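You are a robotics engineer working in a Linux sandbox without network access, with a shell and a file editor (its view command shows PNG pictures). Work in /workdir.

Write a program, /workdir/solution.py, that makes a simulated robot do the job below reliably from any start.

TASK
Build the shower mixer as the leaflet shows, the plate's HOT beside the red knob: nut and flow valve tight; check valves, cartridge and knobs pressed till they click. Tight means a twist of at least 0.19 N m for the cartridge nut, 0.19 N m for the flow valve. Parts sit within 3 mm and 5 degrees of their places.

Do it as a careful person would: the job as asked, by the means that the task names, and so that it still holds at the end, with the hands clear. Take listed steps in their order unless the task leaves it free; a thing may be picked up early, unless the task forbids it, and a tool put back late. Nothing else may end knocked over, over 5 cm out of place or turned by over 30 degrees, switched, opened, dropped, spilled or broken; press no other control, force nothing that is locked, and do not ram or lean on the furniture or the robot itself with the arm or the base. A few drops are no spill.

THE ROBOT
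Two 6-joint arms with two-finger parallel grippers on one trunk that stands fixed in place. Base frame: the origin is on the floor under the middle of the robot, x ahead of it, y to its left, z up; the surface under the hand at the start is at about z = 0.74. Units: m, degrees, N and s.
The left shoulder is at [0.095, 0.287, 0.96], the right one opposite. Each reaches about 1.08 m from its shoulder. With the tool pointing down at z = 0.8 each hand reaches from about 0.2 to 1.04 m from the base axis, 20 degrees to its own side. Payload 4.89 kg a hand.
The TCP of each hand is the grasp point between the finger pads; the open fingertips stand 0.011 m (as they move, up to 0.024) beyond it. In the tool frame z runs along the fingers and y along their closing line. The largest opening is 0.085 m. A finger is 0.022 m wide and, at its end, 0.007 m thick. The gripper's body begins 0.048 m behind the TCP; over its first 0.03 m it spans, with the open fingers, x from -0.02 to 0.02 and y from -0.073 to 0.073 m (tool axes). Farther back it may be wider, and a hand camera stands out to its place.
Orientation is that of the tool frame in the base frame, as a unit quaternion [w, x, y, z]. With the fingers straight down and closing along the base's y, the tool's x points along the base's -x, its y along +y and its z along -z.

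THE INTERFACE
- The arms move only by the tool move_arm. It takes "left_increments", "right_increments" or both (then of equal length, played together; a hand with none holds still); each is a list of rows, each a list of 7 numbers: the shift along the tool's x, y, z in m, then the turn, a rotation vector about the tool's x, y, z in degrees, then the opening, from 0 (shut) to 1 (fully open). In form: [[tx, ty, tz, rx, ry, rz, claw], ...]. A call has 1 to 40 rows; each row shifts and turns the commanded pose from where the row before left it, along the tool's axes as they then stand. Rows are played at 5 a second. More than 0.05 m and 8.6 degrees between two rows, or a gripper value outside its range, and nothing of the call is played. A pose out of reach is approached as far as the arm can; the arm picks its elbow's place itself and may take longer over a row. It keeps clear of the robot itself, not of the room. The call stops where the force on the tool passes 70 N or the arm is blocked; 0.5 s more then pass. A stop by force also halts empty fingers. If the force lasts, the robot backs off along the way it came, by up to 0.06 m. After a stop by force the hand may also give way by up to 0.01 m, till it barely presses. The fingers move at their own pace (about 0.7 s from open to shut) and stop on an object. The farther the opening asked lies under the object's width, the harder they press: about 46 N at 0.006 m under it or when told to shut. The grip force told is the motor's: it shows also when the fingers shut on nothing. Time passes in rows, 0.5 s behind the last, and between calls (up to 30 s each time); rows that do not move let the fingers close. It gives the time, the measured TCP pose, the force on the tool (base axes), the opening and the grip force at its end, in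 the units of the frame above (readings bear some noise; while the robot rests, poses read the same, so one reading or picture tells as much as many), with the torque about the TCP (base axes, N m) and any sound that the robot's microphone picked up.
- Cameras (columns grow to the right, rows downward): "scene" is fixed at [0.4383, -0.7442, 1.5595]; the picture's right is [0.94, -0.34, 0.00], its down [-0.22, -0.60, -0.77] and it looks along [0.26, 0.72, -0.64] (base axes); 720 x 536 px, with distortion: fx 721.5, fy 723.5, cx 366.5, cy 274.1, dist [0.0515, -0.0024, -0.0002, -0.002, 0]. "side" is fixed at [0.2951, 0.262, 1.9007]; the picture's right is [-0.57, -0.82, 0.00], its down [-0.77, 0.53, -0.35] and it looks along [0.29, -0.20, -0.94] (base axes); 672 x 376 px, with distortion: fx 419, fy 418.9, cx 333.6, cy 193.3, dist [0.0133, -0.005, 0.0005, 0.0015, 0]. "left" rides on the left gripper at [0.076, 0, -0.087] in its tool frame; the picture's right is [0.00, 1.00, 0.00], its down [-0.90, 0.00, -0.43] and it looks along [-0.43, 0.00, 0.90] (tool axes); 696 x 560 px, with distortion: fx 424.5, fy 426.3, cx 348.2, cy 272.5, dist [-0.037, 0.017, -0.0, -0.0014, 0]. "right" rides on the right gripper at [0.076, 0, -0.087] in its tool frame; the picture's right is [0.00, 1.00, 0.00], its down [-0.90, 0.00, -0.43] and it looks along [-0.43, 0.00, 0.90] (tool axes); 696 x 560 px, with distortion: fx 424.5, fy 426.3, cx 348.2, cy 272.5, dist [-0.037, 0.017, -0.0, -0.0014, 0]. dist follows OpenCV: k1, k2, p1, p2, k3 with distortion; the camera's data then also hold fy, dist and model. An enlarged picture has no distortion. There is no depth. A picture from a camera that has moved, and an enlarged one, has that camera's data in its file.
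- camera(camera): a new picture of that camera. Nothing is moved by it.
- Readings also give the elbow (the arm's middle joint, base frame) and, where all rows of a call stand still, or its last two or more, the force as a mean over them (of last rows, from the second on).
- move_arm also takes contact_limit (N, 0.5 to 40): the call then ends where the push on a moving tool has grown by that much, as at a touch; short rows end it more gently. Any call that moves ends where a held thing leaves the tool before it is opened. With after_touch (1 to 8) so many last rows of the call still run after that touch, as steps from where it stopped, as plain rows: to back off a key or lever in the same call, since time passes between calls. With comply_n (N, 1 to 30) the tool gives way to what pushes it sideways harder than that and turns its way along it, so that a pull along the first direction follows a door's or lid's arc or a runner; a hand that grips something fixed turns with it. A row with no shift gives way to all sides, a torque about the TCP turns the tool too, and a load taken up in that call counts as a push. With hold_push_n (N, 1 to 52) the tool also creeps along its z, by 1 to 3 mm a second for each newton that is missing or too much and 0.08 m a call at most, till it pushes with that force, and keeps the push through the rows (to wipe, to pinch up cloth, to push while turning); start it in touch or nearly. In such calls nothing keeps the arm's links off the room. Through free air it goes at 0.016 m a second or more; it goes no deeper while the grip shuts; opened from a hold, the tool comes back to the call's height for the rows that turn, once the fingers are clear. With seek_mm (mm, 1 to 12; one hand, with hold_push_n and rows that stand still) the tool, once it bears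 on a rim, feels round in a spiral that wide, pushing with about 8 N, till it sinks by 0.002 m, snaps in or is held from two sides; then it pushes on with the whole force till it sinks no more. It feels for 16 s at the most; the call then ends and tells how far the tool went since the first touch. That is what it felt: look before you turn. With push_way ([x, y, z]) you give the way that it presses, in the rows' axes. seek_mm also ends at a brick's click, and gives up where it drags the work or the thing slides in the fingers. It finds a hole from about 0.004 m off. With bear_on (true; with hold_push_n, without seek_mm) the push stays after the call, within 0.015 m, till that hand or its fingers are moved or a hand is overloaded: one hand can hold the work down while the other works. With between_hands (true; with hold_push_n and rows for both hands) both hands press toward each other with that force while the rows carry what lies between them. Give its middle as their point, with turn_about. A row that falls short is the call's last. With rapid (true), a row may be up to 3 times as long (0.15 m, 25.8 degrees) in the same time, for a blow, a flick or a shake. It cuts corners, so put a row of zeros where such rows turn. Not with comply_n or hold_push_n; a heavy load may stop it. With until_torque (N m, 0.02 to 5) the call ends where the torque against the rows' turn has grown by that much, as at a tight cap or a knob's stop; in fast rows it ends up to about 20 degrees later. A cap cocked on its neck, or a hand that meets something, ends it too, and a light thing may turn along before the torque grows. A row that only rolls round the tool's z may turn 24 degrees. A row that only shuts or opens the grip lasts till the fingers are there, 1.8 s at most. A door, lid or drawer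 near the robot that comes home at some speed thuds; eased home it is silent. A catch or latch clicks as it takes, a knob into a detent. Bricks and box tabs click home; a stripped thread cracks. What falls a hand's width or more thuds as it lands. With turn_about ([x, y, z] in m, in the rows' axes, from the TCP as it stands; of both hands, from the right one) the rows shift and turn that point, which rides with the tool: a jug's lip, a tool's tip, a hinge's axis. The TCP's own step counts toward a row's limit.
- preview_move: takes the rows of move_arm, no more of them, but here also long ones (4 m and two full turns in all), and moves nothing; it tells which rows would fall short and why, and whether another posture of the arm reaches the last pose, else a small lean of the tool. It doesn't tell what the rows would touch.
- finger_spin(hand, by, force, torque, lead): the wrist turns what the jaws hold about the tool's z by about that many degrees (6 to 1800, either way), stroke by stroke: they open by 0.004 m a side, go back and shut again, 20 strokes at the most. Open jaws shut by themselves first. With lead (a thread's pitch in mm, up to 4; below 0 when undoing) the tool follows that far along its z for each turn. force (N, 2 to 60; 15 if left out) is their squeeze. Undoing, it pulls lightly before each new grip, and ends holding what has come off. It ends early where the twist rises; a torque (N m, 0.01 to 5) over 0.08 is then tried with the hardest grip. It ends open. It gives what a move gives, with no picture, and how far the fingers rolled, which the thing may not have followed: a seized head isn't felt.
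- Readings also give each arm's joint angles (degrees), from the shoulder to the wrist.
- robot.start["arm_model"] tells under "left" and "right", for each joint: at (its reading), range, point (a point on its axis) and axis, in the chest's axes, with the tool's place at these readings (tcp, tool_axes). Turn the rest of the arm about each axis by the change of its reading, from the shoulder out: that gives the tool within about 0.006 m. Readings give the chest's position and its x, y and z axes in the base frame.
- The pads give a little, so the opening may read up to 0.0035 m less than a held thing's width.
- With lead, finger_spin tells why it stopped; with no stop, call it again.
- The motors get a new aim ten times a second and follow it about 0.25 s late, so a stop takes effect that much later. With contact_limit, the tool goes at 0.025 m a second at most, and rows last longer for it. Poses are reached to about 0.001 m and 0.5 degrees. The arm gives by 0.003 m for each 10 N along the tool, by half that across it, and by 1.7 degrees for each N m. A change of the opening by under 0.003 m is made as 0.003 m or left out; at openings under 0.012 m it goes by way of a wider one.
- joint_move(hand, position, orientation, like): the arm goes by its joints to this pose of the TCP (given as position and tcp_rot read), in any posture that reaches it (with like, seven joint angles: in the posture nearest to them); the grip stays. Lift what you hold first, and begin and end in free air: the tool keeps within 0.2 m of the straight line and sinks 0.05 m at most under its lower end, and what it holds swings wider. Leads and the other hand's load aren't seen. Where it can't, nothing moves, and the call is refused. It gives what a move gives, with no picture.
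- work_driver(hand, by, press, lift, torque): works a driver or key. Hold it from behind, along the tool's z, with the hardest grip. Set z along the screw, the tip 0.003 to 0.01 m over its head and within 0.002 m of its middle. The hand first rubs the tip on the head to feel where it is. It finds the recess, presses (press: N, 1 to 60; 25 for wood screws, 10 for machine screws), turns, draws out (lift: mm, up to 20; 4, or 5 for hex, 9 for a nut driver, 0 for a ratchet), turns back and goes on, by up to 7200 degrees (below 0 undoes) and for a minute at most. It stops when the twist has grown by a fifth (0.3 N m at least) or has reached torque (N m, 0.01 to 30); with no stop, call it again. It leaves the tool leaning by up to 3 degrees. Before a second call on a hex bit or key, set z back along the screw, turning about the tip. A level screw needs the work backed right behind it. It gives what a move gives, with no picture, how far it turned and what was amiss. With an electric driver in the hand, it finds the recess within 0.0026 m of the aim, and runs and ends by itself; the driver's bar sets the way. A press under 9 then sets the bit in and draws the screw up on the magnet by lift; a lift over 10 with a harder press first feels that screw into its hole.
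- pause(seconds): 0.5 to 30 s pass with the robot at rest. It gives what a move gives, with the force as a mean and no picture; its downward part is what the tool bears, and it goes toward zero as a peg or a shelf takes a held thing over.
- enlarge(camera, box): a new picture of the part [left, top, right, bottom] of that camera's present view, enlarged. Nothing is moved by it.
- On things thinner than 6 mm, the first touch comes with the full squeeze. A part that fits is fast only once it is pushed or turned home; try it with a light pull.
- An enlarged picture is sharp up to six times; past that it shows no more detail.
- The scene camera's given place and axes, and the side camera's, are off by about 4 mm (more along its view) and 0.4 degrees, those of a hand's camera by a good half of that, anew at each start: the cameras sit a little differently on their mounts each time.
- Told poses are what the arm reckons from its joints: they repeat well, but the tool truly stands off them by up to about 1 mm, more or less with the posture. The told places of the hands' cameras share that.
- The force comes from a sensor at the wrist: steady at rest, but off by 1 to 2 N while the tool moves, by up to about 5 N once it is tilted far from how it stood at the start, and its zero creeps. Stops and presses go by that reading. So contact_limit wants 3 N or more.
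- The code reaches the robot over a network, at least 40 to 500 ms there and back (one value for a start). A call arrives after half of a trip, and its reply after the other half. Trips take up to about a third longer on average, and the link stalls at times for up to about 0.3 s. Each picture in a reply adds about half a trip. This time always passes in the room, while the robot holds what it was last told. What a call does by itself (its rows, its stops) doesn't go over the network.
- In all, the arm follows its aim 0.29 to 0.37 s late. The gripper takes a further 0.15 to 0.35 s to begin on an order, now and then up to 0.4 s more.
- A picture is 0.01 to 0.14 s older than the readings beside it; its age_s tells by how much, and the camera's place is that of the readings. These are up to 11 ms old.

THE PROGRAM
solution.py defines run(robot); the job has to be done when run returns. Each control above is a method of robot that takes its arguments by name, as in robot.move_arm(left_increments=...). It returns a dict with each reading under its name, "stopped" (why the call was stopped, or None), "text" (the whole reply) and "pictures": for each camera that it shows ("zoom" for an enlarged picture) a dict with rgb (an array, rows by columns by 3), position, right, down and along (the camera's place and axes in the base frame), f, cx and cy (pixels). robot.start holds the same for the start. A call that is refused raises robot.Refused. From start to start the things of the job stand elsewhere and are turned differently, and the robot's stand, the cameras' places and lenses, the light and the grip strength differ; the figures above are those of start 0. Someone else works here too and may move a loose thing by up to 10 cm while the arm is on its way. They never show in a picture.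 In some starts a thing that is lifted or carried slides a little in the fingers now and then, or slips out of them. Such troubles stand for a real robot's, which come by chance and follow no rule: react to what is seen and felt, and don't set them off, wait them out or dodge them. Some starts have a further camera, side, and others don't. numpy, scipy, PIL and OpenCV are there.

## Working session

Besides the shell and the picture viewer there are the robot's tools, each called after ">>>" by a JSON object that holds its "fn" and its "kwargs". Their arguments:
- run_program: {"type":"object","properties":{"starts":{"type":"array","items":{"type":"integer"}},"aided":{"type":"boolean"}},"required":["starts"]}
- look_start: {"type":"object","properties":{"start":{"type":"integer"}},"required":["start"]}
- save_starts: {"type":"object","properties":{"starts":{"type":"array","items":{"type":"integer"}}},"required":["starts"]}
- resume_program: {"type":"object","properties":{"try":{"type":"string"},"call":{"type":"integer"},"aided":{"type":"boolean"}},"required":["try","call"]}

Start 0 reads:
time: 0.0
left_position: [0.5874, 0.4203, 1.0885]
left_tcp_rot: [0.0, 0.0, 1.0, 0.0]
left_wrist_force: [0.0, 0.0, 0.0]
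left_torque: [0.0, 0.0, 0.0]
left_width: 0.0853
left_finger_force: 0.0
left_joint angles: [-14.8, 2.9, 0.0, 95.0, 97.9, 90.0, -14.8]
left_elbow: [0.083, 0.4189, 1.3841]
right_position: [0.5475, -0.1213, 1.0974]
right_tcp_rot: [0.0, 0.0, 1.0, 0.001]
right_wrist_force: [0.0, 0.0, 0.0]
right_torque: [0.0, 0.0, 0.0]
right_width: 0.0853
right_finger_force: 0.0
right_joint angles: [17.9, 8.9, 0.0, 87.0, 96.0, 90.0, 18.0]
right_elbow: [0.1199, -0.393, 1.38]
chest position: [-0.0001, -0.0001, 0.9601]
chest axes: [[1.0, -0.0001, 0.0], [0.0001, 1.0, 0.0], [0.0, 0.0, 1.0]]
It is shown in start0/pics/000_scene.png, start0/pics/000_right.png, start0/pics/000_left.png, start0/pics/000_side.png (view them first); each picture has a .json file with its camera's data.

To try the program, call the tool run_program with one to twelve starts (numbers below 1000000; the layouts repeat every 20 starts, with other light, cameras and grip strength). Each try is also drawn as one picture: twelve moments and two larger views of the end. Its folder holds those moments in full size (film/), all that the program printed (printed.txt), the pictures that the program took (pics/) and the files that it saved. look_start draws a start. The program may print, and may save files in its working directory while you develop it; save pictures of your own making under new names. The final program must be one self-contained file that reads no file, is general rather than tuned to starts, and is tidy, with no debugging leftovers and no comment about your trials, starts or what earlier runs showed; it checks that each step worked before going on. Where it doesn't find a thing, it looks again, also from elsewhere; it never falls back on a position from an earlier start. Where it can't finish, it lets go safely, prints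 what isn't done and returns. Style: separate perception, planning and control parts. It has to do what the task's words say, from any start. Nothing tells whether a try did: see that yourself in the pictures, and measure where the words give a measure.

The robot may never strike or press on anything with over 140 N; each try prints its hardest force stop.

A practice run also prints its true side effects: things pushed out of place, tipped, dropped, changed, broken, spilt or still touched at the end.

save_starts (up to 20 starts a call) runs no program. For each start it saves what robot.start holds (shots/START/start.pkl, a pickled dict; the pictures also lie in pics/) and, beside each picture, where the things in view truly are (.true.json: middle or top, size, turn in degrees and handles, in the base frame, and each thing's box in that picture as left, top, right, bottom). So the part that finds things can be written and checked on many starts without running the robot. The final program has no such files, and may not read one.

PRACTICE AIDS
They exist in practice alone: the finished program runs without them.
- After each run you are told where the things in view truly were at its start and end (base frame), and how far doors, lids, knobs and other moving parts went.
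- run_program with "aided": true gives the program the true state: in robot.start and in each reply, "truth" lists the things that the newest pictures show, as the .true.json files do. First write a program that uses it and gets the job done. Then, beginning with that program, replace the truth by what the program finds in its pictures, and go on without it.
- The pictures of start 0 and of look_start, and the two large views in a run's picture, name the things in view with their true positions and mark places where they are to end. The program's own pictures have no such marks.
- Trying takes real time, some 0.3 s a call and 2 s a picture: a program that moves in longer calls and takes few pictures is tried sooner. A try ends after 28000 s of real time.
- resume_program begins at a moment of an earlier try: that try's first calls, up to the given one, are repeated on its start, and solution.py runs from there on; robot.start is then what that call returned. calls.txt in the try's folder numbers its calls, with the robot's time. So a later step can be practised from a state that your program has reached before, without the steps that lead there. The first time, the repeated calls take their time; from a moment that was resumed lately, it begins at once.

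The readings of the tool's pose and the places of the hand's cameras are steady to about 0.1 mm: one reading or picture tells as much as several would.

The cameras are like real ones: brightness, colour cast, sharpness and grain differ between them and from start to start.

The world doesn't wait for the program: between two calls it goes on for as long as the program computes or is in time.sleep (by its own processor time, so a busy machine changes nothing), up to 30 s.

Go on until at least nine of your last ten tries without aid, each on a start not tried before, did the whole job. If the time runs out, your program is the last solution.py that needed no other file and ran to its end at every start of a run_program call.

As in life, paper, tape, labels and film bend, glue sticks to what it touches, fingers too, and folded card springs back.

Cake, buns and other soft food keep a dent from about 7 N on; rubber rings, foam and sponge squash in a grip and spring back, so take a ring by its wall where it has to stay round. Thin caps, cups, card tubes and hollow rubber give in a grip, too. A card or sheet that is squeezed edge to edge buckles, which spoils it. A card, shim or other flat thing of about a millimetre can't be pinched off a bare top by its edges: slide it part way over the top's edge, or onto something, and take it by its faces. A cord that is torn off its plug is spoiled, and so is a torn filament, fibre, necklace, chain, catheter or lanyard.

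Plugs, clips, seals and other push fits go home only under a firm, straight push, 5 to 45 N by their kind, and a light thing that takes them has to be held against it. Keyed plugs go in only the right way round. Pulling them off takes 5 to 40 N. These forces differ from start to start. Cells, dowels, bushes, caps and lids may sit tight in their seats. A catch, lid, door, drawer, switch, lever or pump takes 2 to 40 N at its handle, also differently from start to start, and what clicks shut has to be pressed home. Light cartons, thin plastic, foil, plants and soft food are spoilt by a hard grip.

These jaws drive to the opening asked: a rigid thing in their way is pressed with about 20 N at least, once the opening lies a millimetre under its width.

```bash
cd /workdir; ls -laR . | head -50; nproc; free -g; python3 -c "import cv2, scipy, numpy; print(cv2.__version__, scipy.__version__, numpy.__version__)"; for f in start0/pics/*.json; do echo $f; cat $f; echo; done
```

```text
.:
total 16
drwxr-xr-x  4 agent agent 4096 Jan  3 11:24 .
drwxr-xr-x 22 root  root  4096 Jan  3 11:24 ..
drwxr-xr-x  2 agent agent 4096 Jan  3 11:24 pics
drwxr-xr-x  3 agent agent 4096 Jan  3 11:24 start0

./pics:
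total 8
drwxr-xr-x 2 agent agent 4096 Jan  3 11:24 .
drwxr-xr-x 4 agent agent 4096 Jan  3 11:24 ..

./start0:
total 12
drwxr-xr-x 3 agent agent 4096 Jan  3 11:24 .
drwxr-xr-x 4 agent agent 4096 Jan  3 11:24 ..
drwxr-xr-x 2 agent agent 4096 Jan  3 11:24 pics

./start0/pics:
total 1792
drwxr-xr-x 2 agent agent   4096 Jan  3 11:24 .
drwxr-xr-x 3 agent agent   4096 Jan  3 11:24 ..
-rw-r--r-- 1 agent agent    270 Jan  1  1970 000_left.json
-rw-r--r-- 1 agent agent 455938 Jan  1  1970 000_left.png
-rw-r--r-- 1 agent agent    267 Jan  1  1970 000_right.json
-rw-r--r-- 1 agent agent 473042 Jan  1  1970 000_right.png
-rw-r--r-- 1 agent agent    278 Jan  1  1970 000_scene.json
-rw-r--r-- 1 agent agent 484385 Jan  1  1970 000_scene.png
-rw-r--r-- 1 agent agent    275 Jan  1  1970 000_side.json
-rw-r--r-- 1 agent agent 388616 Jan  1  1970 000_side.png
2
               total        used        free      shared  buff/cache   available
Mem:               3           0           3           0           0           3
Swap:              0           0           0
4.12.0 1.16.1 2.3.5
start0/pics/000_left.json
{"position": [0.5123, 0.4223, 1.1753], "right": [-0.0014, 1.0, 0.0011], "down": [0.9025, 0.0007, 0.4307], "along": [0.4307, 0.0016, -0.9025], "f": 424.5, "cx": 348.2, "cy": 272.5, "fy": 426.3, "dist": [-0.037, 0.017, -0.0, -0.0014, 0], "model": "radial", "age_s": 0.112}
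start0/pics/000_right.json
{"position": [0.4727, -0.1218, 1.1847], "right": [-0.0011, 1.0, 0.002], "down": [0.9021, 0.0, 0.4316], "along": [0.4316, 0.0022, -0.9021], "f": 424.5, "cx": 348.2, "cy": 272.5, "fy": 426.3, "dist": [-0.037, 0.017, -0.0, -0.0014, 0], "model": "radial", "age_s": 0.087}
start0/pics/000_scene.json
{"position": [0.4383, -0.7442, 1.5595], "right": [0.9388, -0.3445, 0.0], "down": [-0.2212, -0.6026, -0.7668], "along": [0.2642, 0.7198, -0.6419], "f": 721.5, "cx": 366.5, "cy": 274.1, "fy": 723.5, "dist": [0.0515, -0.0024, -0.0002, -0.002, 0], "model": "radial", "age_s": 0.101}
start0/pics/000_side.json
{"position": [0.2951, 0.262, 1.9007], "right": [-0.5668, -0.8238, 0.0], "down": [-0.7729, 0.5318, -0.3462], "along": [0.2852, -0.1963, -0.9381], "f": 419.0, "cx": 333.6, "cy": 193.3, "fy": 418.9, "dist": [0.0133, -0.005, 0.0005, 0.0015, 0], "model": "radial", "age_s": 0.104}
```

View /workdir/start0/pics/000_scene.png

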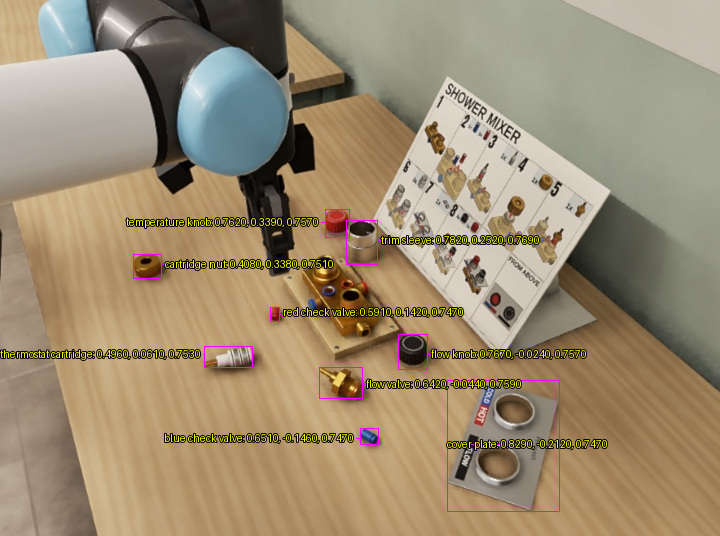

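View /workdir/start0/pics/000_right.png

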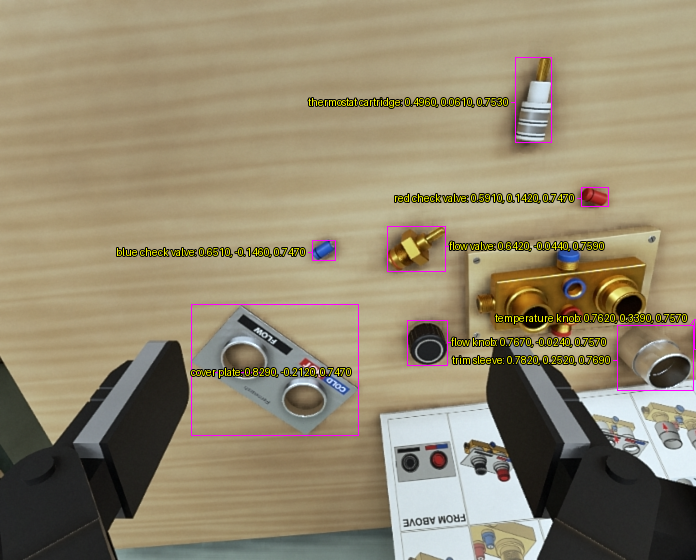

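View /workdir/start0/pics/000_left.png

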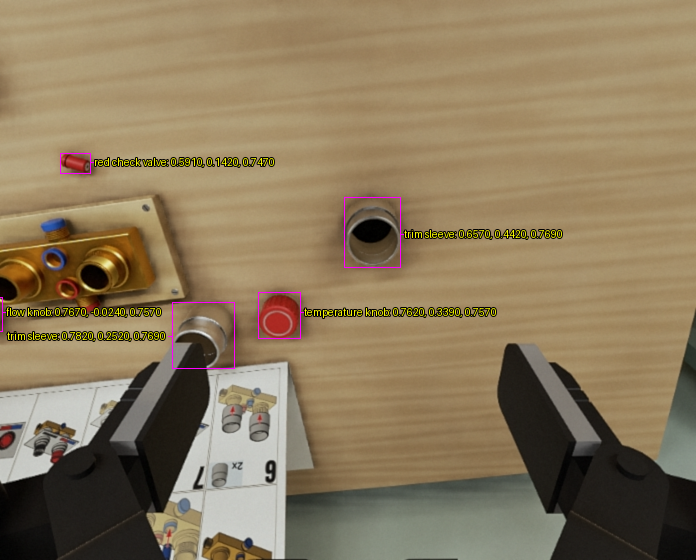

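View /workdir/start0/pics/000_side.png

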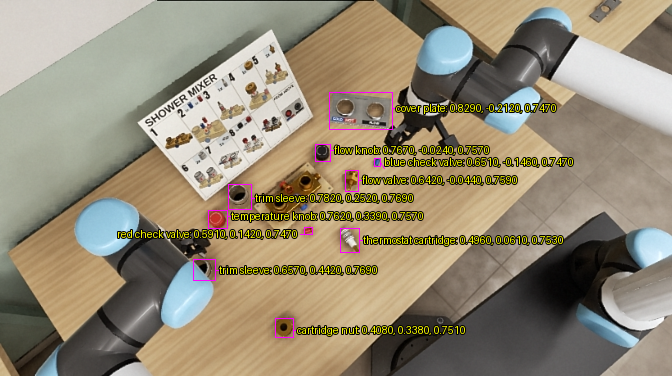

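>>> {"fn": "save_starts", "kwargs": {"starts": [0,1,2,3,4,5,6,7,8,9,10,11,12,13,14,15,16,17,18,19]}}

```text
shots/0: start.pkl, pics/000_scene.true.json, pics/000_right.true.json, pics/000_left.true.json, pics/000_side.true.json
shots/1: start.pkl, pics/000_scene.true.json, pics/000_right.true.json, pics/000_left.true.json, pics/000_side.true.json
shots/2: start.pkl, pics/000_scene.true.json, pics/000_right.true.json, pics/000_left.true.json, pics/000_side.true.json
shots/3: start.pkl, pics/000_scene.true.json, pics/000_right.true.json, pics/000_left.true.json, pics/000_side.true.json
shots/4: start.pkl, pics/000_scene.true.json, pics/000_right.true.json, pics/000_left.true.json, pics/000_side.true.json
shots/5: start.pkl, pics/000_scene.true.json, pics/000_right.true.json, pics/000_left.true.json, pics/000_side.true.json
shots/6: start.pkl, pics/000_scene.true.json, pics/000_right.true.json, pics/000_left.true.json, pics/000_side.true.json
shots/7: start.pkl, pics/000_scene.true.json, pics/000_right.true.json, pics/000_left.true.json, pics/000_side.true.json
shots/8: start.pkl, pics/000_scene.true.json, pics/000_right.true.json, pics/000_left.true.json, pics/000_side.true.json
shots/9: start.pkl, pics/000_scene.true.json, pics/000_right.true.json, pics/000_left.true.json, pics/000_side.true.json
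shots/10: start.pkl, pics/000_scene.true.json, pics/000_right.true.json, pics/000_left.true.json, pics/000_side.true.json
shots/11: start.pkl, pics/000_scene.true.json, pics/000_right.true.json, pics/000_left.true.json, pics/000_side.true.json
shots/12: start.pkl, pics/000_scene.true.json, pics/000_right.true.json, pics/000_left.true.json, pics/000_side.true.json
shots/13: start.pkl, pics/000_scene.true.json, pics/000_right.true.json, pics/000_left.true.json, pics/000_side.true.json
shots/14: start.pkl, pics/000_scene.true.json, pics/000_right.true.json, pics/000_left.true.json, pics/000_side.true.json
shots/15: start.pkl, pics/000_scene.true.json, pics/000_right.true.json, pics/000_left.true.json, pics/000_side.true.json
shots/16: start.pkl, pics/000_scene.true.json, pics/000_right.true.json, pics/000_left.true.json, pics/000_side.true.json
shots/17: start.pkl, pics/000_scene.true.json, pics/000_right.true.json, pics/000_left.true.json, pics/000_side.true.json
shots/18: start.pkl, pics/000_scene.true.json, pics/000_right.true.json, pics/000_left.true.json, pics/000_side.true.json
shots/19: start.pkl, pics/000_scene.true.json, pics/000_right.true.json, pics/000_left.true.json, pics/000_side.true.json
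```

```bash
cd /workdir; ls -R shots | head -40; cat shots/0/pics/*right*.true.json; python3 -c "
import pickle
d=pickle.load(open('shots/0/start.pkl','rb'))
for k,v in d.items():
    if k!='pictures': print(k, v)
    else:
        for c,p in v.items(): print(c,{kk:(vv if kk!='rgb' else vv.shape) for kk,vv in p.items()})
"; pip list 2>/dev/null
```

```text
shots:
0
1
10
11
12
13
14
15
16
17
18
19
2
3
4
5
6
7
8
9

shots/0:
pics
start.pkl

shots/0/pics:
000_left.json
000_left.png
000_left.true.json
000_right.json
000_right.png
000_right.true.json
000_scene.json
000_scene.png
000_scene.true.json
000_side.json
000_side.png
000_side.true.json

{"time_s": 0.0, "things": [{"name": "trim sleeve", "centre": [0.782, 0.252, 0.769], "size": [0.056, 0.056, 0.058], "yaw": -114.0, "tilt": 0, "foot_top_z": [0.74, 0.798], "box": [617, 325, 693, 390]}, {"name": "trim sleeve", "centre": [0.657, 0.442, 0.769], "size": [0.056, 0.056, 0.058], "yaw": -180.0, "tilt": 0, "foot_top_z": [0.74, 0.798]}, {"name": "cover plate", "centre": [0.829, -0.212, 0.747], "size": [0.19, 0.11, 0.014], "yaw": -132.0, "tilt": 0, "foot_top_z": [0.74, 0.754], "box": [191, 304, 358, 435]}, {"name": "red check valve", "centre": [0.591, 0.142, 0.747], "size": [0.014, 0.014, 0.023], "yaw": -107.0, "tilt": 90, "foot_top_z": [0.74, 0.754], "box": [581, 187, 608, 206]}, {"name": "blue check valve", "centre": [0.651, -0.146, 0.747], "size": [0.014, 0.014, 0.023], "yaw": -56.0, "tilt": 90, "foot_top_z": [0.74, 0.754], "box": [312, 240, 335, 260]}, {"name": "thermostat cartridge", "centre": [0.496, 0.061, 0.753], "size": [0.026, 0.026, 0.072], "yaw": 178.0, "tilt": 90, "foot_top_z": [0.74, 0.766], "box": [515, 57, 551, 142]}, {"name": "cartridge nut", "centre": [0.408, 0.338, 0.751], "size": [0.045, 0.045, 0.022], "yaw": 2.0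, "tilt": 0, "foot_top_z": [0.74, 0.762]}, {"name": "flow valve", "centre": [0.642, -0.044, 0.759], "size": [0.04, 0.035, 0.066], "yaw": -140.0, "tilt": 80, "foot_top_z": [0.736, 0.782], "box": [387, 226, 445, 271]}, {"name": "temperature knob", "centre": [0.762, 0.339, 0.757], "size": [0.044, 0.044, 0.034], "yaw": 78.0, "tilt": 0, "foot_top_z": [0.74, 0.774], "box": [694, 319, 707, 349]}, {"name": "flow knob", "centre": [0.767, -0.024, 0.757], "size": [0.044, 0.044, 0.034], "yaw": 172.0, "tilt": 0, "foot_top_z": [0.74, 0.774], "box": [407, 320, 447, 365]}]}stopped None
text time: 0.0
left_position: [0.5874, 0.4203, 1.0885]
left_tcp_rot: [0.0, 0.0, 1.0, 0.0]
left_wrist_force: [0.0, 0.0, 0.0]
left_torque: [0.0, 0.0, 0.0]
left_width: 0.0853
left_finger_force: 0.0
left_joint angles: [-14.8, 2.9, 0.0, 95.0, 97.9, 90.0, -14.8]
left_elbow: [0.083, 0.4189, 1.3841]
right_position: [0.5475, -0.1213, 1.0974]
right_tcp_rot: [0.0, 0.0, 1.0, 0.001]
right_wrist_force: [0.0, 0.0, 0.0]
right_torque: [0.0, 0.0, 0.0]
right_width: 0.0853
right_finger_force: 0.0
right_joint angles: [17.9, 8.9, 0.0, 87.0, 96.0, 90.0, 18.0]
right_elbow: [0.1199, -0.393, 1.38]
chest position: [-0.0001, -0.0001, 0.9601]
chest axes: [[1.0, -0.0001, 0.0], [0.0001, 1.0, 0.0], [0.0, 0.0, 1.0]]
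time 0.0
left_position [0.5874, 0.4203, 1.0885]
left_tcp_rot [0.0, 0.0, 1.0, 0.0]
left_wrist_force [0.0, 0.0, 0.0]
left_torque [0.0, 0.0, 0.0]
left_width 0.0853
left_finger_force 0.0
left_joint angles [-14.8, 2.9, 0.0, 95.0, 97.9, 90.0, -14.8]
left_elbow [0.083, 0.4189, 1.3841]
right_position [0.5475, -0.1213, 1.0974]
right_tcp_rot [0.0, 0.0, 1.0, 0.001]
right_wrist_force [0.0, 0.0, 0.0]
right_torque [0.0, 0.0, 0.0]
right_width 0.0853
right_finger_force 0.0
right_joint angles [17.9, 8.9, 0.0, 87.0, 96.0, 90.0, 18.0]
right_elbow [0.1199, -0.393, 1.38]
chest position [-0.0001, -0.0001, 0.9601]
chest axes [[1.0, -0.0001, 0.0], [0.0001, 1.0, 0.0], [0.0, 0.0, 1.0]]
scene {'position': array([ 0.4383, -0.7442,  1.5595]), 'right': array([ 0.9388, -0.3445,  0.    ]), 'down': array([-0.2212, -0.6026, -0.7668]), 'along': array([ 0.2642,  0.7198, -0.6419]), 'f': 721.5, 'cx': 366.5, 'cy': 274.1, 'fy': 723.5, 'dist': array([ 0.0515, -0.0024, -0.0002, -0.002 ,  0.    ]), 'model': 'radial', 'age_s': 0.101, 'rgb': (536, 720, 3)}
right {'position': array([ 0.4727, -0.1218,  1.1847]), 'right': array([-0.0011,  1.    ,  0.002 ]), 'down': array([0.9021, 0.    , 0.4316]), 'along': array([ 0.4316,  0.0022, -0.9021]), 'f': 424.5, 'cx': 348.2, 'cy': 272.5, 'fy': 426.3, 'dist': array([-0.037 ,  0.017 , -0.    , -0.0014,  0.    ]), 'model': 'radial', 'age_s': 0.087, 'rgb': (560, 696, 3)}
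left {'position': array([0.5123, 0.4223, 1.1753]), 'right': array([-0.0014,  1.    ,  0.0011]), 'down': array([9.025e-01, 7.000e-04, 4.307e-01]), 'along': array([ 0.4307,  0.0016, -0.9025]), 'f': 424.5, 'cx': 348.2, 'cy': 272.5, 'fy': 426.3, 'dist': array([-0.037 ,  0.017 , -0.    , -0.0014,  0.    ]), 'model': 'radial', 'age_s': 0.112, 'rgb': (560, 696, 3)}
side {'position': array([0.2951, 0.262 , 1.9007]), 'right': array([-0.5668, -0.8238,  0.    ]), 'down': array([-0.7729,  0.5318, -0.3462]), 'along': array([ 0.2852, -0.1963, -0.9381]), 'f': 419.0, 'cx': 333.6, 'cy': 193.3, 'fy': 418.9, 'dist': array([ 0.0133, -0.005 ,  0.0005,  0.0015,  0.    ]), 'model': 'radial', 'age_s': 0.104, 'rgb': (376, 672, 3)}
arm_model {'left': {'at': [-14.78, 2.94, 0.0, 94.97, 97.88, 90.0, -14.78], 'range': [[-170.0, 170.0], [-95.0, 112.0], [0.0, 0.0], [2.0, 164.0], [-66.0, 273.0], [-170.0, 170.0], [-175.0, 175.0]], 'point': [[0.06, 0.42, 0.0], [0.0952, 0.2866, 0.0], [0.0952, 0.2866, 0.0], [0.0828, 0.4188, 0.4244], [0.4583, 0.5178, 0.3705], [0.4907, 0.395, 0.3705], [0.5873, 0.4205, 0.2705]], 'axis': [[0.0, 0.0, -1.0], [-0.2551, 0.9669, 0.0], [0.0, 0.0, 0.0], [-0.2551, 0.9669, 0.0], [0.2551, -0.9669, 0.0], [0.9669, 0.2551, -0.0004], [0.0004, 0.0001, 1.0]], 'slides': [False, False, False, False, False, False, False], 'tcp': [0.5873, 0.4205, 0.1285], 'tool_axes': [[-1.0, 0.0001, 0.0004], [0.0001, 1.0, -0.0001], [-0.0004, -0.0001, -1.0]]}, 'right': {'at': [17.92, 8.91, 0.0, 87.01, 95.96, 89.96, 17.96], 'range': [[-170.0, 170.0], [-95.0, 112.0], [0.0, 0.0], [2.0, 164.0], [-66.0, 273.0], [-170.0, 170.0], [-175.0, 175.0]], 'point': [[0.06, -0.42, 0.0], [0.0175, -0.2887, 0.0], [0.0175, -0.2887, 0.0], [0.1205, -0.3931, 0.4199], [0.4915, -0.2731, 0.3795], [0.4524, -0.1523, 0.3795], [0.5476, -0.1214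, 0.2795]], 'axis': [[0.0, 0.0, 1.0], [-0.3077, 0.9515, 0.0], [0.0, 0.0, 0.0], [-0.3077, 0.9515, 0.0], [0.3077, -0.9515, 0.0], [-0.9515, -0.3077, -0.0008], [0.0005, 0.0009, -1.0]], 'slides': [False, False, False, False, False, False, False], 'tcp': [0.5476, -0.1213, 0.1375], 'tool_axes': [[-1.0, 0.0006, -0.0005], [0.0006, 1.0, 0.0009], [0.0005, 0.0009, -1.0]]}}
```

```bash
cd /workdir; mkdir -p tmp; cat > tools_montage.py <<'E'
import sys, cv2, numpy as np
def montage(files, out, cols, scale=1.0, labels=None):
    ims=[cv2.imread(f) if isinstance(f,str) else f for f in files]
    ims=[cv2.resize(i,None,fx=scale,fy=scale,interpolation=cv2.INTER_AREA if scale<1 else cv2.INTER_CUBIC) for i in ims]
    h=max(i.shape[0] for i in ims); w=max(i.shape[1] for i in ims)
    rows=(len(ims)+cols-1)//cols
    M=np.zeros((rows*h,cols*w,3),np.uint8)
    for k,i in enumerate(ims):
        M[k//cols*h:k//cols*h+i.shape[0],k%cols*w:k%cols*w+i.shape[1]]=i
        if labels: cv2.putText(M,str(labels[k]),(k%cols*w+4,k//cols*h+18),0,0.6,(0,255,255),2)
    cv2.imwrite(out,M)
E
python3 -c "
from tools_montage import *
montage([f'shots/{i}/pics/000_scene.png' for i in range(0,12)],'tmp/m1.png',4,0.66,list(range(12)))
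montage([f'shots/{i}/pics/000_scene.png' for i in range(12,20)],'tmp/m2.png',4,0.66,list(range(12,20)))
import json,glob
for s in range(20):
    T={}
    for f in glob.glob(f'shots/{s}/pics/*.true.json'):
        for t in json.load(open(f))['things']:
            T[(t['name'],tuple(t['centre']))]=t
    print(s, '; '.join(f\"{k[0][:9]} {k[1][0]:.2f},{k[1][1]:.2f} y{t['yaw']:.0f} t{t['tilt']}\" for k,t in sorted(T.items())))
"
```

```text
0 blue chec 0.65,-0.15 y-56 t90; cartridge 0.41,0.34 y2 t0; cover pla 0.83,-0.21 y-132 t0; flow knob 0.77,-0.02 y172 t0; flow valv 0.64,-0.04 y-140 t80; red check 0.59,0.14 y-107 t90; temperatu 0.76,0.34 y78 t0; thermosta 0.50,0.06 y178 t90; trim slee 0.66,0.44 y-180 t0; trim slee 0.78,0.25 y-114 t0
1 blue chec 0.66,-0.22 y120 t90; cartridge 0.73,0.10 y-135 t0; cover pla 0.96,-0.54 y7 t0; flow knob 0.62,-0.30 y-118 t0; flow valv 0.82,-0.37 y97 t80; red check 0.80,0.09 y108 t90; temperatu 0.90,-0.03 y139 t0; thermosta 0.92,-0.24 y-72 t90; trim slee 0.55,-0.00 y117 t0; trim slee 0.69,-0.07 y-68 t0
2 blue chec 0.72,-0.23 y-37 t90; cartridge 0.65,0.26 y-90 t0; cover pla 0.95,-0.24 y23 t0; flow knob 0.64,-0.06 y-62 t0; flow valv 0.78,-0.10 y58 t83; red check 0.64,0.06 y127 t90; temperatu 0.78,0.26 y153 t0; thermosta 0.87,-0.03 y-105 t90; trim slee 0.57,0.17 y94 t0; trim slee 0.57,0.33 y153 t0
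3 blue chec 0.50,-0.12 y-74 t90; cartridge 0.54,0.24 y174 t0; cover pla 0.80,-0.37 y59 t0; flow knob 0.65,-0.26 y121 t0; flow valv 0.72,-0.15 y-13 t80; red check 0.49,0.04 y-134 t90; temperatu 0.64,0.23 y-3 t0; thermosta 0.78,0.01 y98 t90; trim slee 0.55,0.17 y95 t0; trim slee 0.75,0.25 y-142 t0
4 blue chec 0.57,-0.15 y16 t90; cartridge 0.64,0.31 y-43 t0; cover pla 0.90,-0.38 y-160 t0; flow knob 0.72,-0.25 y-147 t0; flow valv 0.84,-0.18 y-94 t0; red check 0.63,0.06 y53 t90; temperatu 0.92,0.26 y2 t0; thermosta 0.63,-0.08 y109 t90; trim slee 0.65,0.21 y178 t0; trim slee 0.96,0.34 y150 t0
5 blue chec 0.57,-0.16 y166 t90; cartridge 0.54,0.31 y-178 t0; cover pla 0.77,-0.29 y106 t0; flow knob 0.55,-0.25 y-98 t0; flow valv 0.72,-0.14 y-173 t80; red check 0.53,0.18 y-57 t90; temperatu 0.66,0.25 y-180 t0; thermosta 0.74,0.03 y81 t90; trim slee 0.43,0.16 y66 t0; trim slee 0.65,0.47 y-112 t0
6 blue chec 0.67,0.01 y-109 t90; cartridge 0.51,0.43 y-57 t0; cover pla 0.90,-0.10 y-109 t0; flow knob 0.72,-0.10 y-102 t0; flow valv 0.74,0.07 y86 t80; red check 0.61,0.28 y-91 t90; temperatu 0.70,0.40 y53 t0; thermosta 0.57,0.07 y-21 t90; trim slee 0.49,0.60 y-108 t0; trim slee 0.62,0.43 y10 t0
7 blue chec 0.64,0.07 y-33 t90; cartridge 0.54,0.19 y135 t0; cover pla 0.97,-0.23 y97 t0; flow knob 0.83,-0.22 y-79 t0; flow valv 0.84,-0.08 y-121 t80; red check 0.66,0.22 y48 t90; temperatu 0.82,0.36 y152 t0; thermosta 0.89,0.04 y-125 t90; trim slee 0.66,0.43 y-28 t0; trim slee 0.91,0.19 y162 t0
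8 blue chec 0.54,-0.03 y178 t90; cartridge 0.57,0.11 y122 t0; cover pla 0.63,-0.45 y-82 t0; flow knob 0.54,-0.17 y-129 t0; flow valv 0.67,-0.16 y52 t80; red check 0.59,-0.05 y-112 t90; temperatu 0.83,0.15 y-39 t0; thermosta 0.48,0.17 y-23 t90; trim slee 0.53,0.25 y-167 t0; trim slee 0.84,0.31 y32 t0
9 blue chec 0.63,-0.04 y163 t90; cartridge 0.59,0.25 y-30 t0; cover pla 0.77,-0.34 y-173 t0; flow knob 0.81,-0.21 y-84 t0; flow valv 0.80,-0.10 y-104 t80; red check 0.62,0.03 y-115 t90; temperatu 0.81,0.26 y-176 t0; thermosta 0.74,0.19 y-102 t90; trim slee 0.53,0.14 y-86 t0; trim slee 0.54,0.33 y-66 t0
10 blue chec 0.62,-0.16 y146 t90; cartridge 0.68,0.32 y69 t0; cover pla 0.95,-0.24 y115 t0; flow knob 0.76,-0.22 y-99 t0; flow valv 0.78,-0.14 y70 t80; red check 0.59,0.10 y-71 t90; temperatu 0.77,0.28 y-103 t0; thermosta 0.86,0.08 y117 t90; trim slee 0.72,0.20 y26 t0; trim slee 0.83,0.38 y54 t0
11 blue chec 0.71,-0.23 y83 t90; cartridge 0.57,0.33 y-169 t0; cover pla 0.82,-0.32 y92 t0; flow knob 0.67,-0.31 y4 t0; flow valv 0.63,-0.09 y65 t80; red check 0.51,0.03 y8 t90; temperatu 0.78,0.16 y-78 t0; thermosta 0.59,0.10 y-58 t90; trim slee 0.66,0.40 y20 t0; trim slee 0.72,0.25 y41 t0
12 blue chec 0.59,-0.08 y83 t90; cartridge 0.78,0.33 y-81 t0; cover pla 0.87,-0.23 y-111 t0; flow knob 0.72,-0.17 y-84 t0; flow valv 0.80,-0.07 y-23 t80; red check 0.56,0.22 y-117 t90; temperatu 0.90,0.24 y-165 t0; thermosta 0.58,0.08 y174 t90; trim slee 0.67,0.08 y-128 t0; trim slee 0.69,0.18 y2 t0
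13 blue chec 0.59,-0.05 y176 t90; cartridge 0.82,0.18 y89 t0; cover pla 0.67,-0.43 y-43 t0; flow knob 0.65,-0.24 y-138 t0; flow valv 0.76,-0.27 y44 t80; red check 0.70,0.11 y-56 t90; temperatu 0.90,0.27 y34 t0; thermosta 0.69,-0.10 y104 t90; trim slee 0.53,0.14 y-130 t0; trim slee 0.78,0.28 y-62 t0
14 blue chec 0.71,-0.07 y-117 t90; cartridge 0.65,0.36 y-104 t0; cover pla 0.80,-0.37 y-159 t0; flow knob 0.70,-0.21 y-76 t0; flow valv 0.64,-0.07 y-115 t0; red check 0.67,0.10 y178 t90; temperatu 0.87,0.21 y108 t0; thermosta 0.83,-0.07 y-26 t90; trim slee 0.64,0.19 y-105 t0; trim slee 0.68,0.28 y-118 t0
15 blue chec 0.47,-0.12 y-35 t90; cartridge 0.57,0.21 y-43 t0; cover pla 0.75,-0.28 y-66 t0; flow knob 0.53,-0.29 y-23 t0; flow valv 0.54,-0.20 y122 t80; red check 0.52,0.04 y141 t90; temperatu 0.76,0.26 y-119 t0; thermosta 0.44,-0.02 y4 t90; trim slee 0.63,0.30 y40 t0; trim slee 0.67,0.20 y-105 t0
16 blue chec 0.68,0.08 y-67 t90; cartridge 0.73,0.56 y5 t0; cover pla 0.95,-0.03 y-72 t0; flow knob 0.77,0.01 y-44 t0; flow valv 0.84,-0.01 y-80 t0; red check 0.63,0.34 y-175 t90; temperatu 0.80,0.49 y39 t0; thermosta 0.68,0.39 y-104 t90; trim slee 0.59,0.17 y106 t0; trim slee 0.78,0.39 y86 t0
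17 blue chec 0.63,-0.22 y-56 t90; cartridge 0.72,0.09 y-117 t0; cover pla 0.87,-0.53 y85 t0; flow knob 0.60,-0.34 y51 t0; flow valv 0.75,-0.36 y-96 t80; red check 0.70,-0.09 y-39 t90; temperatu 0.93,-0.07 y-95 t0; thermosta 0.72,-0.01 y-144 t90; trim slee 0.60,-0.15 y78 t0; trim slee 0.77,0.20 y177 t0
18 blue chec 0.53,-0.03 y97 t90; cartridge 0.51,0.19 y-154 t0; cover pla 0.89,-0.31 y-23 t0; flow knob 0.46,-0.21 y16 t0; flow valv 0.69,-0.29 y33 t80; leaflet 0.85,0.05 y-96 t0; red check 0.46,-0.10 y155 t90; temperatu 0.70,0.14 y-3 t0; thermosta 0.62,0.17 y-133 t90; trim slee 0.52,0.09 y107 t0; trim slee 0.68,0.26 y95 t0
19 blue chec 0.67,-0.06 y176 t90; cartridge 0.44,0.24 y-14 t0; cover pla 0.91,-0.19 y-83 t0; flow knob 0.68,-0.16 y-87 t0; flow valv 0.76,-0.06 y-70 t0; red check 0.74,0.28 y-52 t90; temperatu 0.67,0.31 y-73 t0; thermosta 0.60,0.06 y-65 t90; trim slee 0.52,0.05 y-86 t0; trim slee 0.70,0.40 y76 t0
```

View /workdir/tmp/m1.png

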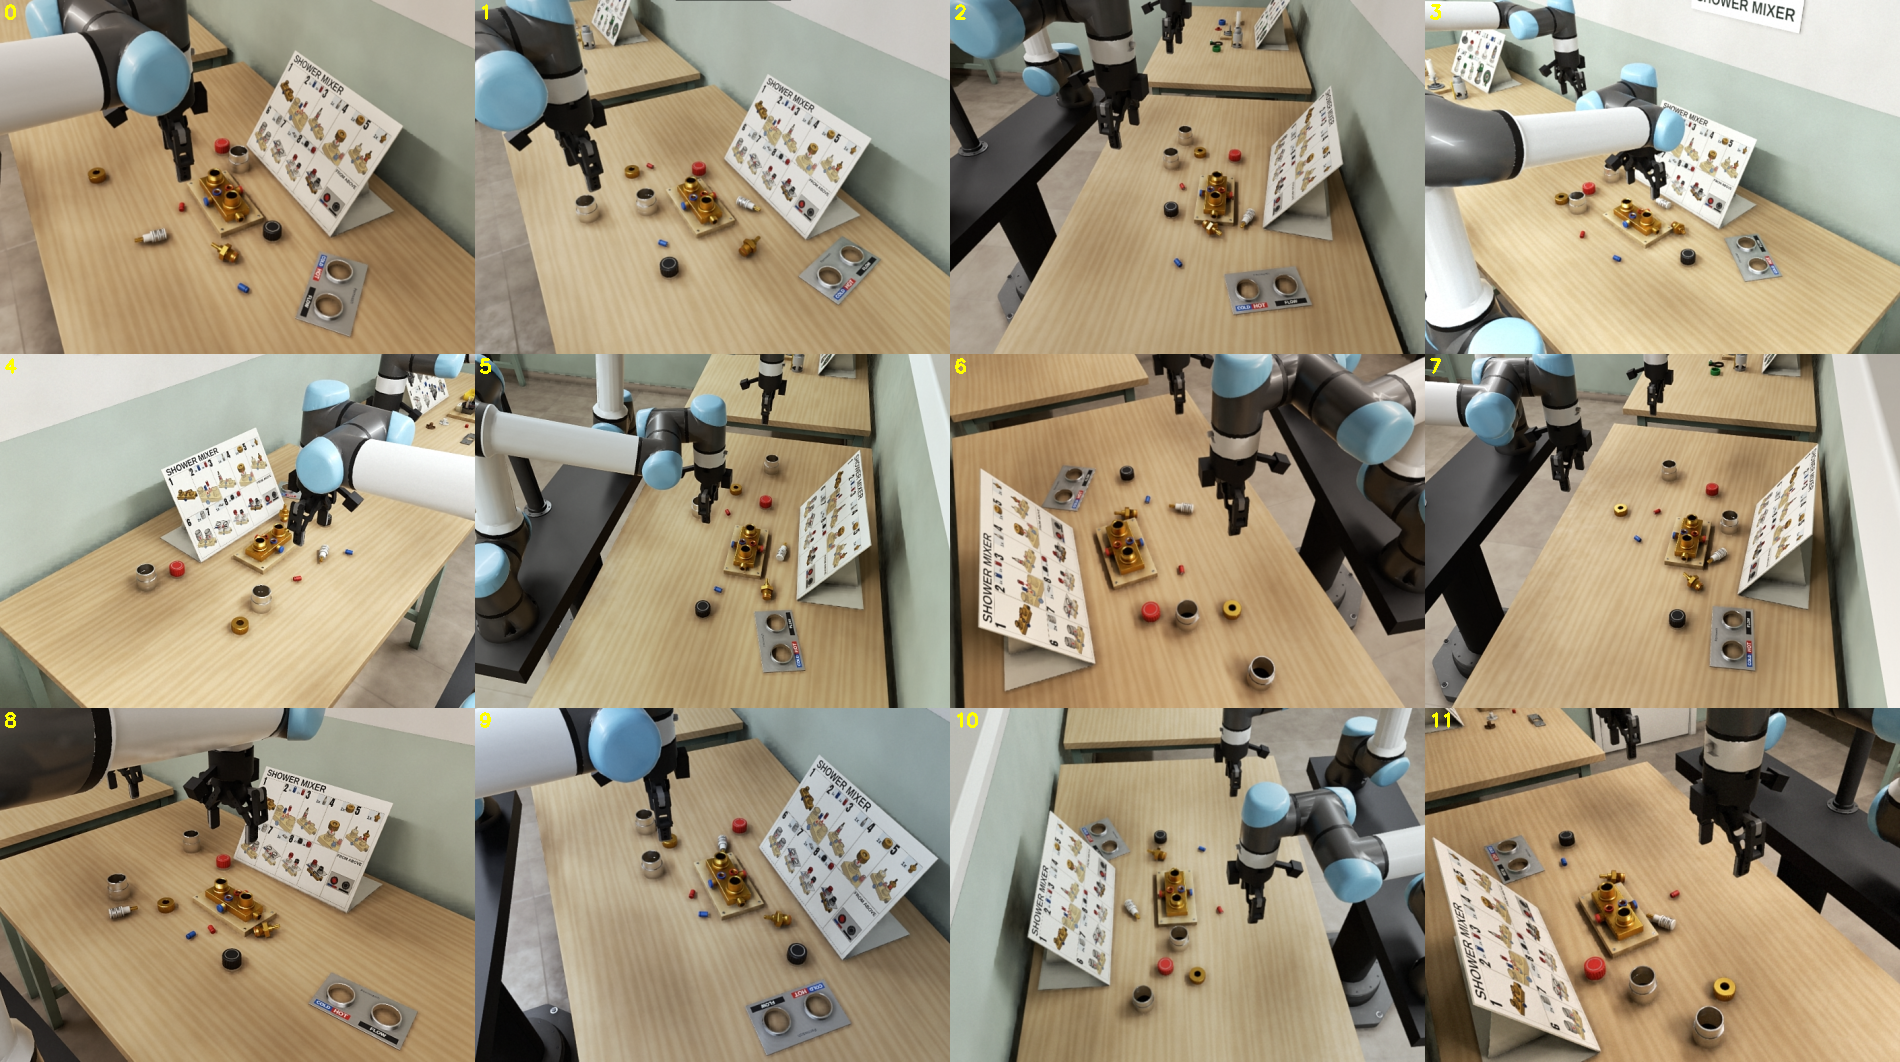

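View /workdir/tmp/m2.png

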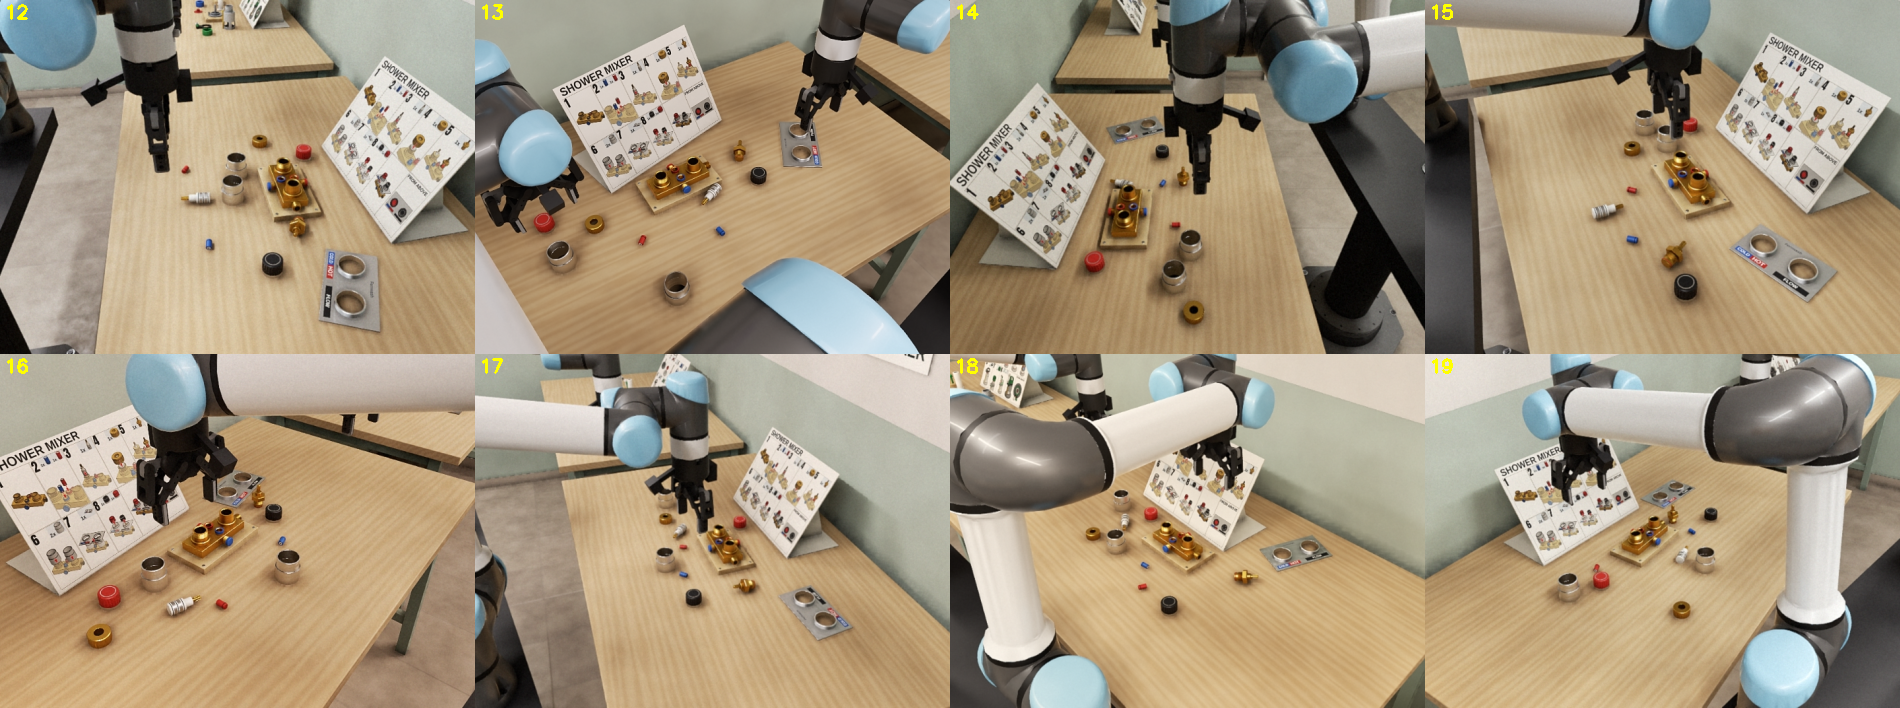

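```bash
cd /workdir; mkdir -p exp; cat > exp/base0.py <<'E'
import numpy as np, cv2, pickle, time
from scipy.spatial.transform import Rotation as Rot
def q2R(q): return Rot.from_quat([q[1],q[2],q[3],q[0]]).as_matrix()
def R2q(R):
    q=Rot.from_matrix(R).as_quat(); return [q[3],q[0],q[1],q[2]]
def Rz(d): return Rot.from_euler('z',d,degrees=True).as_matrix()
def Ry(d): return Rot.from_euler('y',d,degrees=True).as_matrix()
def Rx(d): return Rot.from_euler('x',d,degrees=True).as_matrix()
DOWN=np.diag([-1.,1,-1])
CAM=np.array([0.076,0,-0.087]); CAMDIR=np.array([-0.43,0,0.9028])
class Bot:
    def __init__(s,robot):
        s.r=robot; s.last=robot.start; s.open={'left':1.,'right':1.}; s.n=0
    def pose(s,h): return np.array(s.last[h+'_position']), q2R(s.last[h+'_tcp_rot'])
    def rows(s,h,wps,claw=None,step=0.045,ang=8.):
        p,R=s.pose(h); rows=[]
        c=s.open[h] if claw is None else claw
        for p1,R1 in wps:
            p1=np.array(p1,float)
            rv=Rot.from_matrix(R.T@R1).as_rotvec()
            n=max(1,int(np.ceil(max(np.linalg.norm(p1-p)/step,np.degrees(np.linalg.norm(rv))/ang))))
            d=(p1-p)/n
            for i in range(n):
                rows.append(list(R.T@d)+list(np.degrees(rv/n))+[c])
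                R=R@Rot.from_rotvec(rv/n).as_matrix(); p=p+d
        return [[float(x) for x in r] for r in rows]
    def go(s,h,wps,claw=None,step=0.045,ang=8.,**kw):
        rows=s.rows(h,wps,claw,step,ang)
        if claw is not None: s.open[h]=claw
        for i in range(0,len(rows),40):
            t=time.time()
            s.last=s.r.move_arm(**{h+'_increments':rows[i:i+40]},**kw)
            print('move',h,len(rows),'t=%.1f'%s.last['time'],'real %.1f'%(time.time()-t),s.last['stopped'],s.last[h+'_position'],list(s.last['pictures']))
            if s.last['stopped']: break
        return s.last
    def save(s,name,pic):
        cv2.imwrite(name+'.png',pic['rgb'][:,:,::-1])
        pickle.dump(pic,open(name+'.pkl','wb'))
def look_pose(target,dist,yaw,pitch):
    # camera looks at target; pitch 0 = straight down, >0 toward +x (before yaw)
    R=Rz(yaw)@Ry(-(pitch-25.47))@DOWN
    cam=np.array(target)-dist*(R@CAMDIR)
    return cam-R@CAM,R
E
cat > exp/e1.py <<'E'
def run(robot):
    b=Bot(robot)
    print([ (t['name'],t['centre']) for t in robot.start.get('truth',[])] if isinstance(robot.start.get('truth'),list) else robot.start.get('truth'))
    p,R=look_pose([0.92,0.08,0.85],0.36,-5,55)
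    r=b.go('right',[(p,R)])
    print(r['text'])
    b.save('leaf',robot.camera(camera='right')['pictures']['right'])
    k=0
    for y in (130,230):
        for x in (60,200,340,480):
            r=robot.enlarge(camera='right',box=[x,y,x+170,y+136])
            b.save('leaf%d'%k,r['pictures']['zoom']);k+=1
    print(r['text'], {k:v for k,v in r['pictures']['zoom'].items() if k!='rgb'}, r['pictures']['zoom']['rgb'].shape)
    for name,t in [('body',[0.69,0.12,0.77]),('flow',[0.642,-0.044,0.76]),('cart',[0.496,0.061,0.753]),('blue',[0.651,-0.146,0.747]),('plate',[0.829,-0.212,0.747])]:
        p,R=look_pose(t,0.24,0,0)
        b.go('right',[(p,R)])
        b.save(name,robot.camera(camera='right')['pictures']['right'])
        w=220 if name in('body','plate') else 80
        b.save(name+'_z',robot.enlarge(camera='right',box=[348-w,272-int(w*.8),348+w,272+int(w*.8)])['pictures']['zoom'])
E
cat exp/base0.py exp/e1.py > solution.py
```

```text
(no output)
```

>>> {"fn": "run_program", "kwargs": {"starts": [0], "aided": true}}

```text
start 0: the program ran to its end; ended at 20 s after 25 calls; force stops 0; side effects: none; picture: runs/002_start0/film.png
truly, at the start (base frame, m): trim sleeve middle [0.782, 0.252, 0.769], turned -114.0 degrees; trim sleeve middle [0.657, 0.442, 0.769], turned -180.0 degrees; cover plate middle [0.829, -0.212, 0.747], turned -132.0 degrees; red check valve middle [0.591, 0.142, 0.747], turned -107.0 degrees; blue check valve middle [0.651, -0.146, 0.747], turned -56.0 degrees; thermostat cartridge middle [0.496, 0.061, 0.753], turned 178.0 degrees; cartridge nut middle [0.408, 0.338, 0.751], turned 2.0 degrees; flow valve middle [0.642, -0.044, 0.759], turned -140.0 degrees; temperature knob middle [0.762, 0.339, 0.757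], turned 78.0 degrees; flow knob middle [0.767, -0.024, 0.757], turned 172.0 degrees
truly, at the end (base frame, m): trim sleeve middle [0.782, 0.252, 0.769], turned -114.0 degrees; trim sleeve middle [0.657, 0.442, 0.769], turned -180.0 degrees; cover plate middle [0.829, -0.212, 0.747], turned -132.0 degrees; red check valve middle [0.591, 0.142, 0.747], turned -107.0 degrees; blue check valve middle [0.651, -0.146, 0.747], turned -56.0 degrees; thermostat cartridge middle [0.496, 0.061, 0.753], turned 178.0 degrees; cartridge nut middle [0.408, 0.338, 0.751], turned 2.0 degrees; flow valve middle [0.642, -0.044, 0.759], turned -140.0 degrees; temperature knob middle [0.762, 0.339, 0.757], turned 78.0 degrees; flow knob middle [0.767, -0.024, 0.757], turned 172.0 degrees; leaflet middle [0.96, 0.146, 0.873], turned -82.0 degrees
[('trim sleeve', [0.782, 0.252, 0.769]), ('trim sleeve', [0.657, 0.442, 0.769]), ('cover plate', [0.829, -0.212, 0.747]), ('red check valve', [0.591, 0.142, 0.747]), ('blue check valve', [0.651, -0.146, 0.747]), ('thermostat cartridge', [0.496, 0.061, 0.753]), ('cartridge nut', [0.408, 0.338, 0.751]), ('flow valve', [0.642, -0.044, 0.759]), ('temperature knob', [0.762, 0.339, 0.757]), ('flow knob', [0.767, -0.024, 0.757])]
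move right 7 t=2.2 real 2.2 None [0.7345, 0.0965, 1.0178] []
time: 2.2
left_position: [0.5874, 0.4205, 1.0885]
left_tcp_rot: [0.0, 0.0, 1.0, 0.0]
left_wrist_force: [-0.3, -0.2, 0.3]
left_torque: [0.05, -0.03, -0.01]
left_width: 0.0853
left_finger_force: 0.0
left_joint angles: [-14.8, 2.9, 0.0, 95.0, 97.9, 90.0, -14.8]
left_elbow: [0.083, 0.4189, 1.3841]
right_position: [0.7345, 0.0965, 1.0178]
right_tcp_rot: [0.254, 0.044, 0.966, -0.012]
right_wrist_force: [-0.4, 1.0, -1.1]
right_torque: [-0.12, -0.11, -0.05]
right_width: 0.0853
right_finger_force: 0.1
right_joint angles: [33.4, 41.5, 0.0, 61.8, 127.1, 108.0, 34.9]
right_elbow: [0.2912, -0.259, 1.2779]
right joints allow a turn about the tool's z of: [140.0, -210.0]
chest position: [-0.0001, 0.0, 0.9601]
chest axes: [[1.0, 0.0001, 0.0], [-0.0001, 1.0, -0.0001], [0.0, 0.0001, 1.0]]
3.97 times; it has an f, cx and cy of its own {'position': array([0.628 , 0.1057, 1.0564]), 'right': array([8.850e-02, 9.961e-01, 9.000e-04]), 'down': array([ 0.5681, -0.0512,  0.8214]), 'along': array([ 0.8183, -0.0721, -0.5703]), 'f': 1686.5, 'cx': -526.2, 'cy': 178.0, 'age_s': 0.1} (562, 696, 3)
move right 7 t=8.1 real 2.3 None [0.7233, 0.113, 0.9234] []
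move right 4 t=10.7 real 1.7 None [0.6724, -0.0445, 0.8892] []
move right 4 t=13.1 real 1.9 None [0.5274, 0.0613, 0.8808] []
move right 6 t=15.9 real 2.0 None [0.6821, -0.1466, 0.8758] []
move right 5 t=18.9 real 2.1 None [0.8267, -0.2002, 0.8746] []
```

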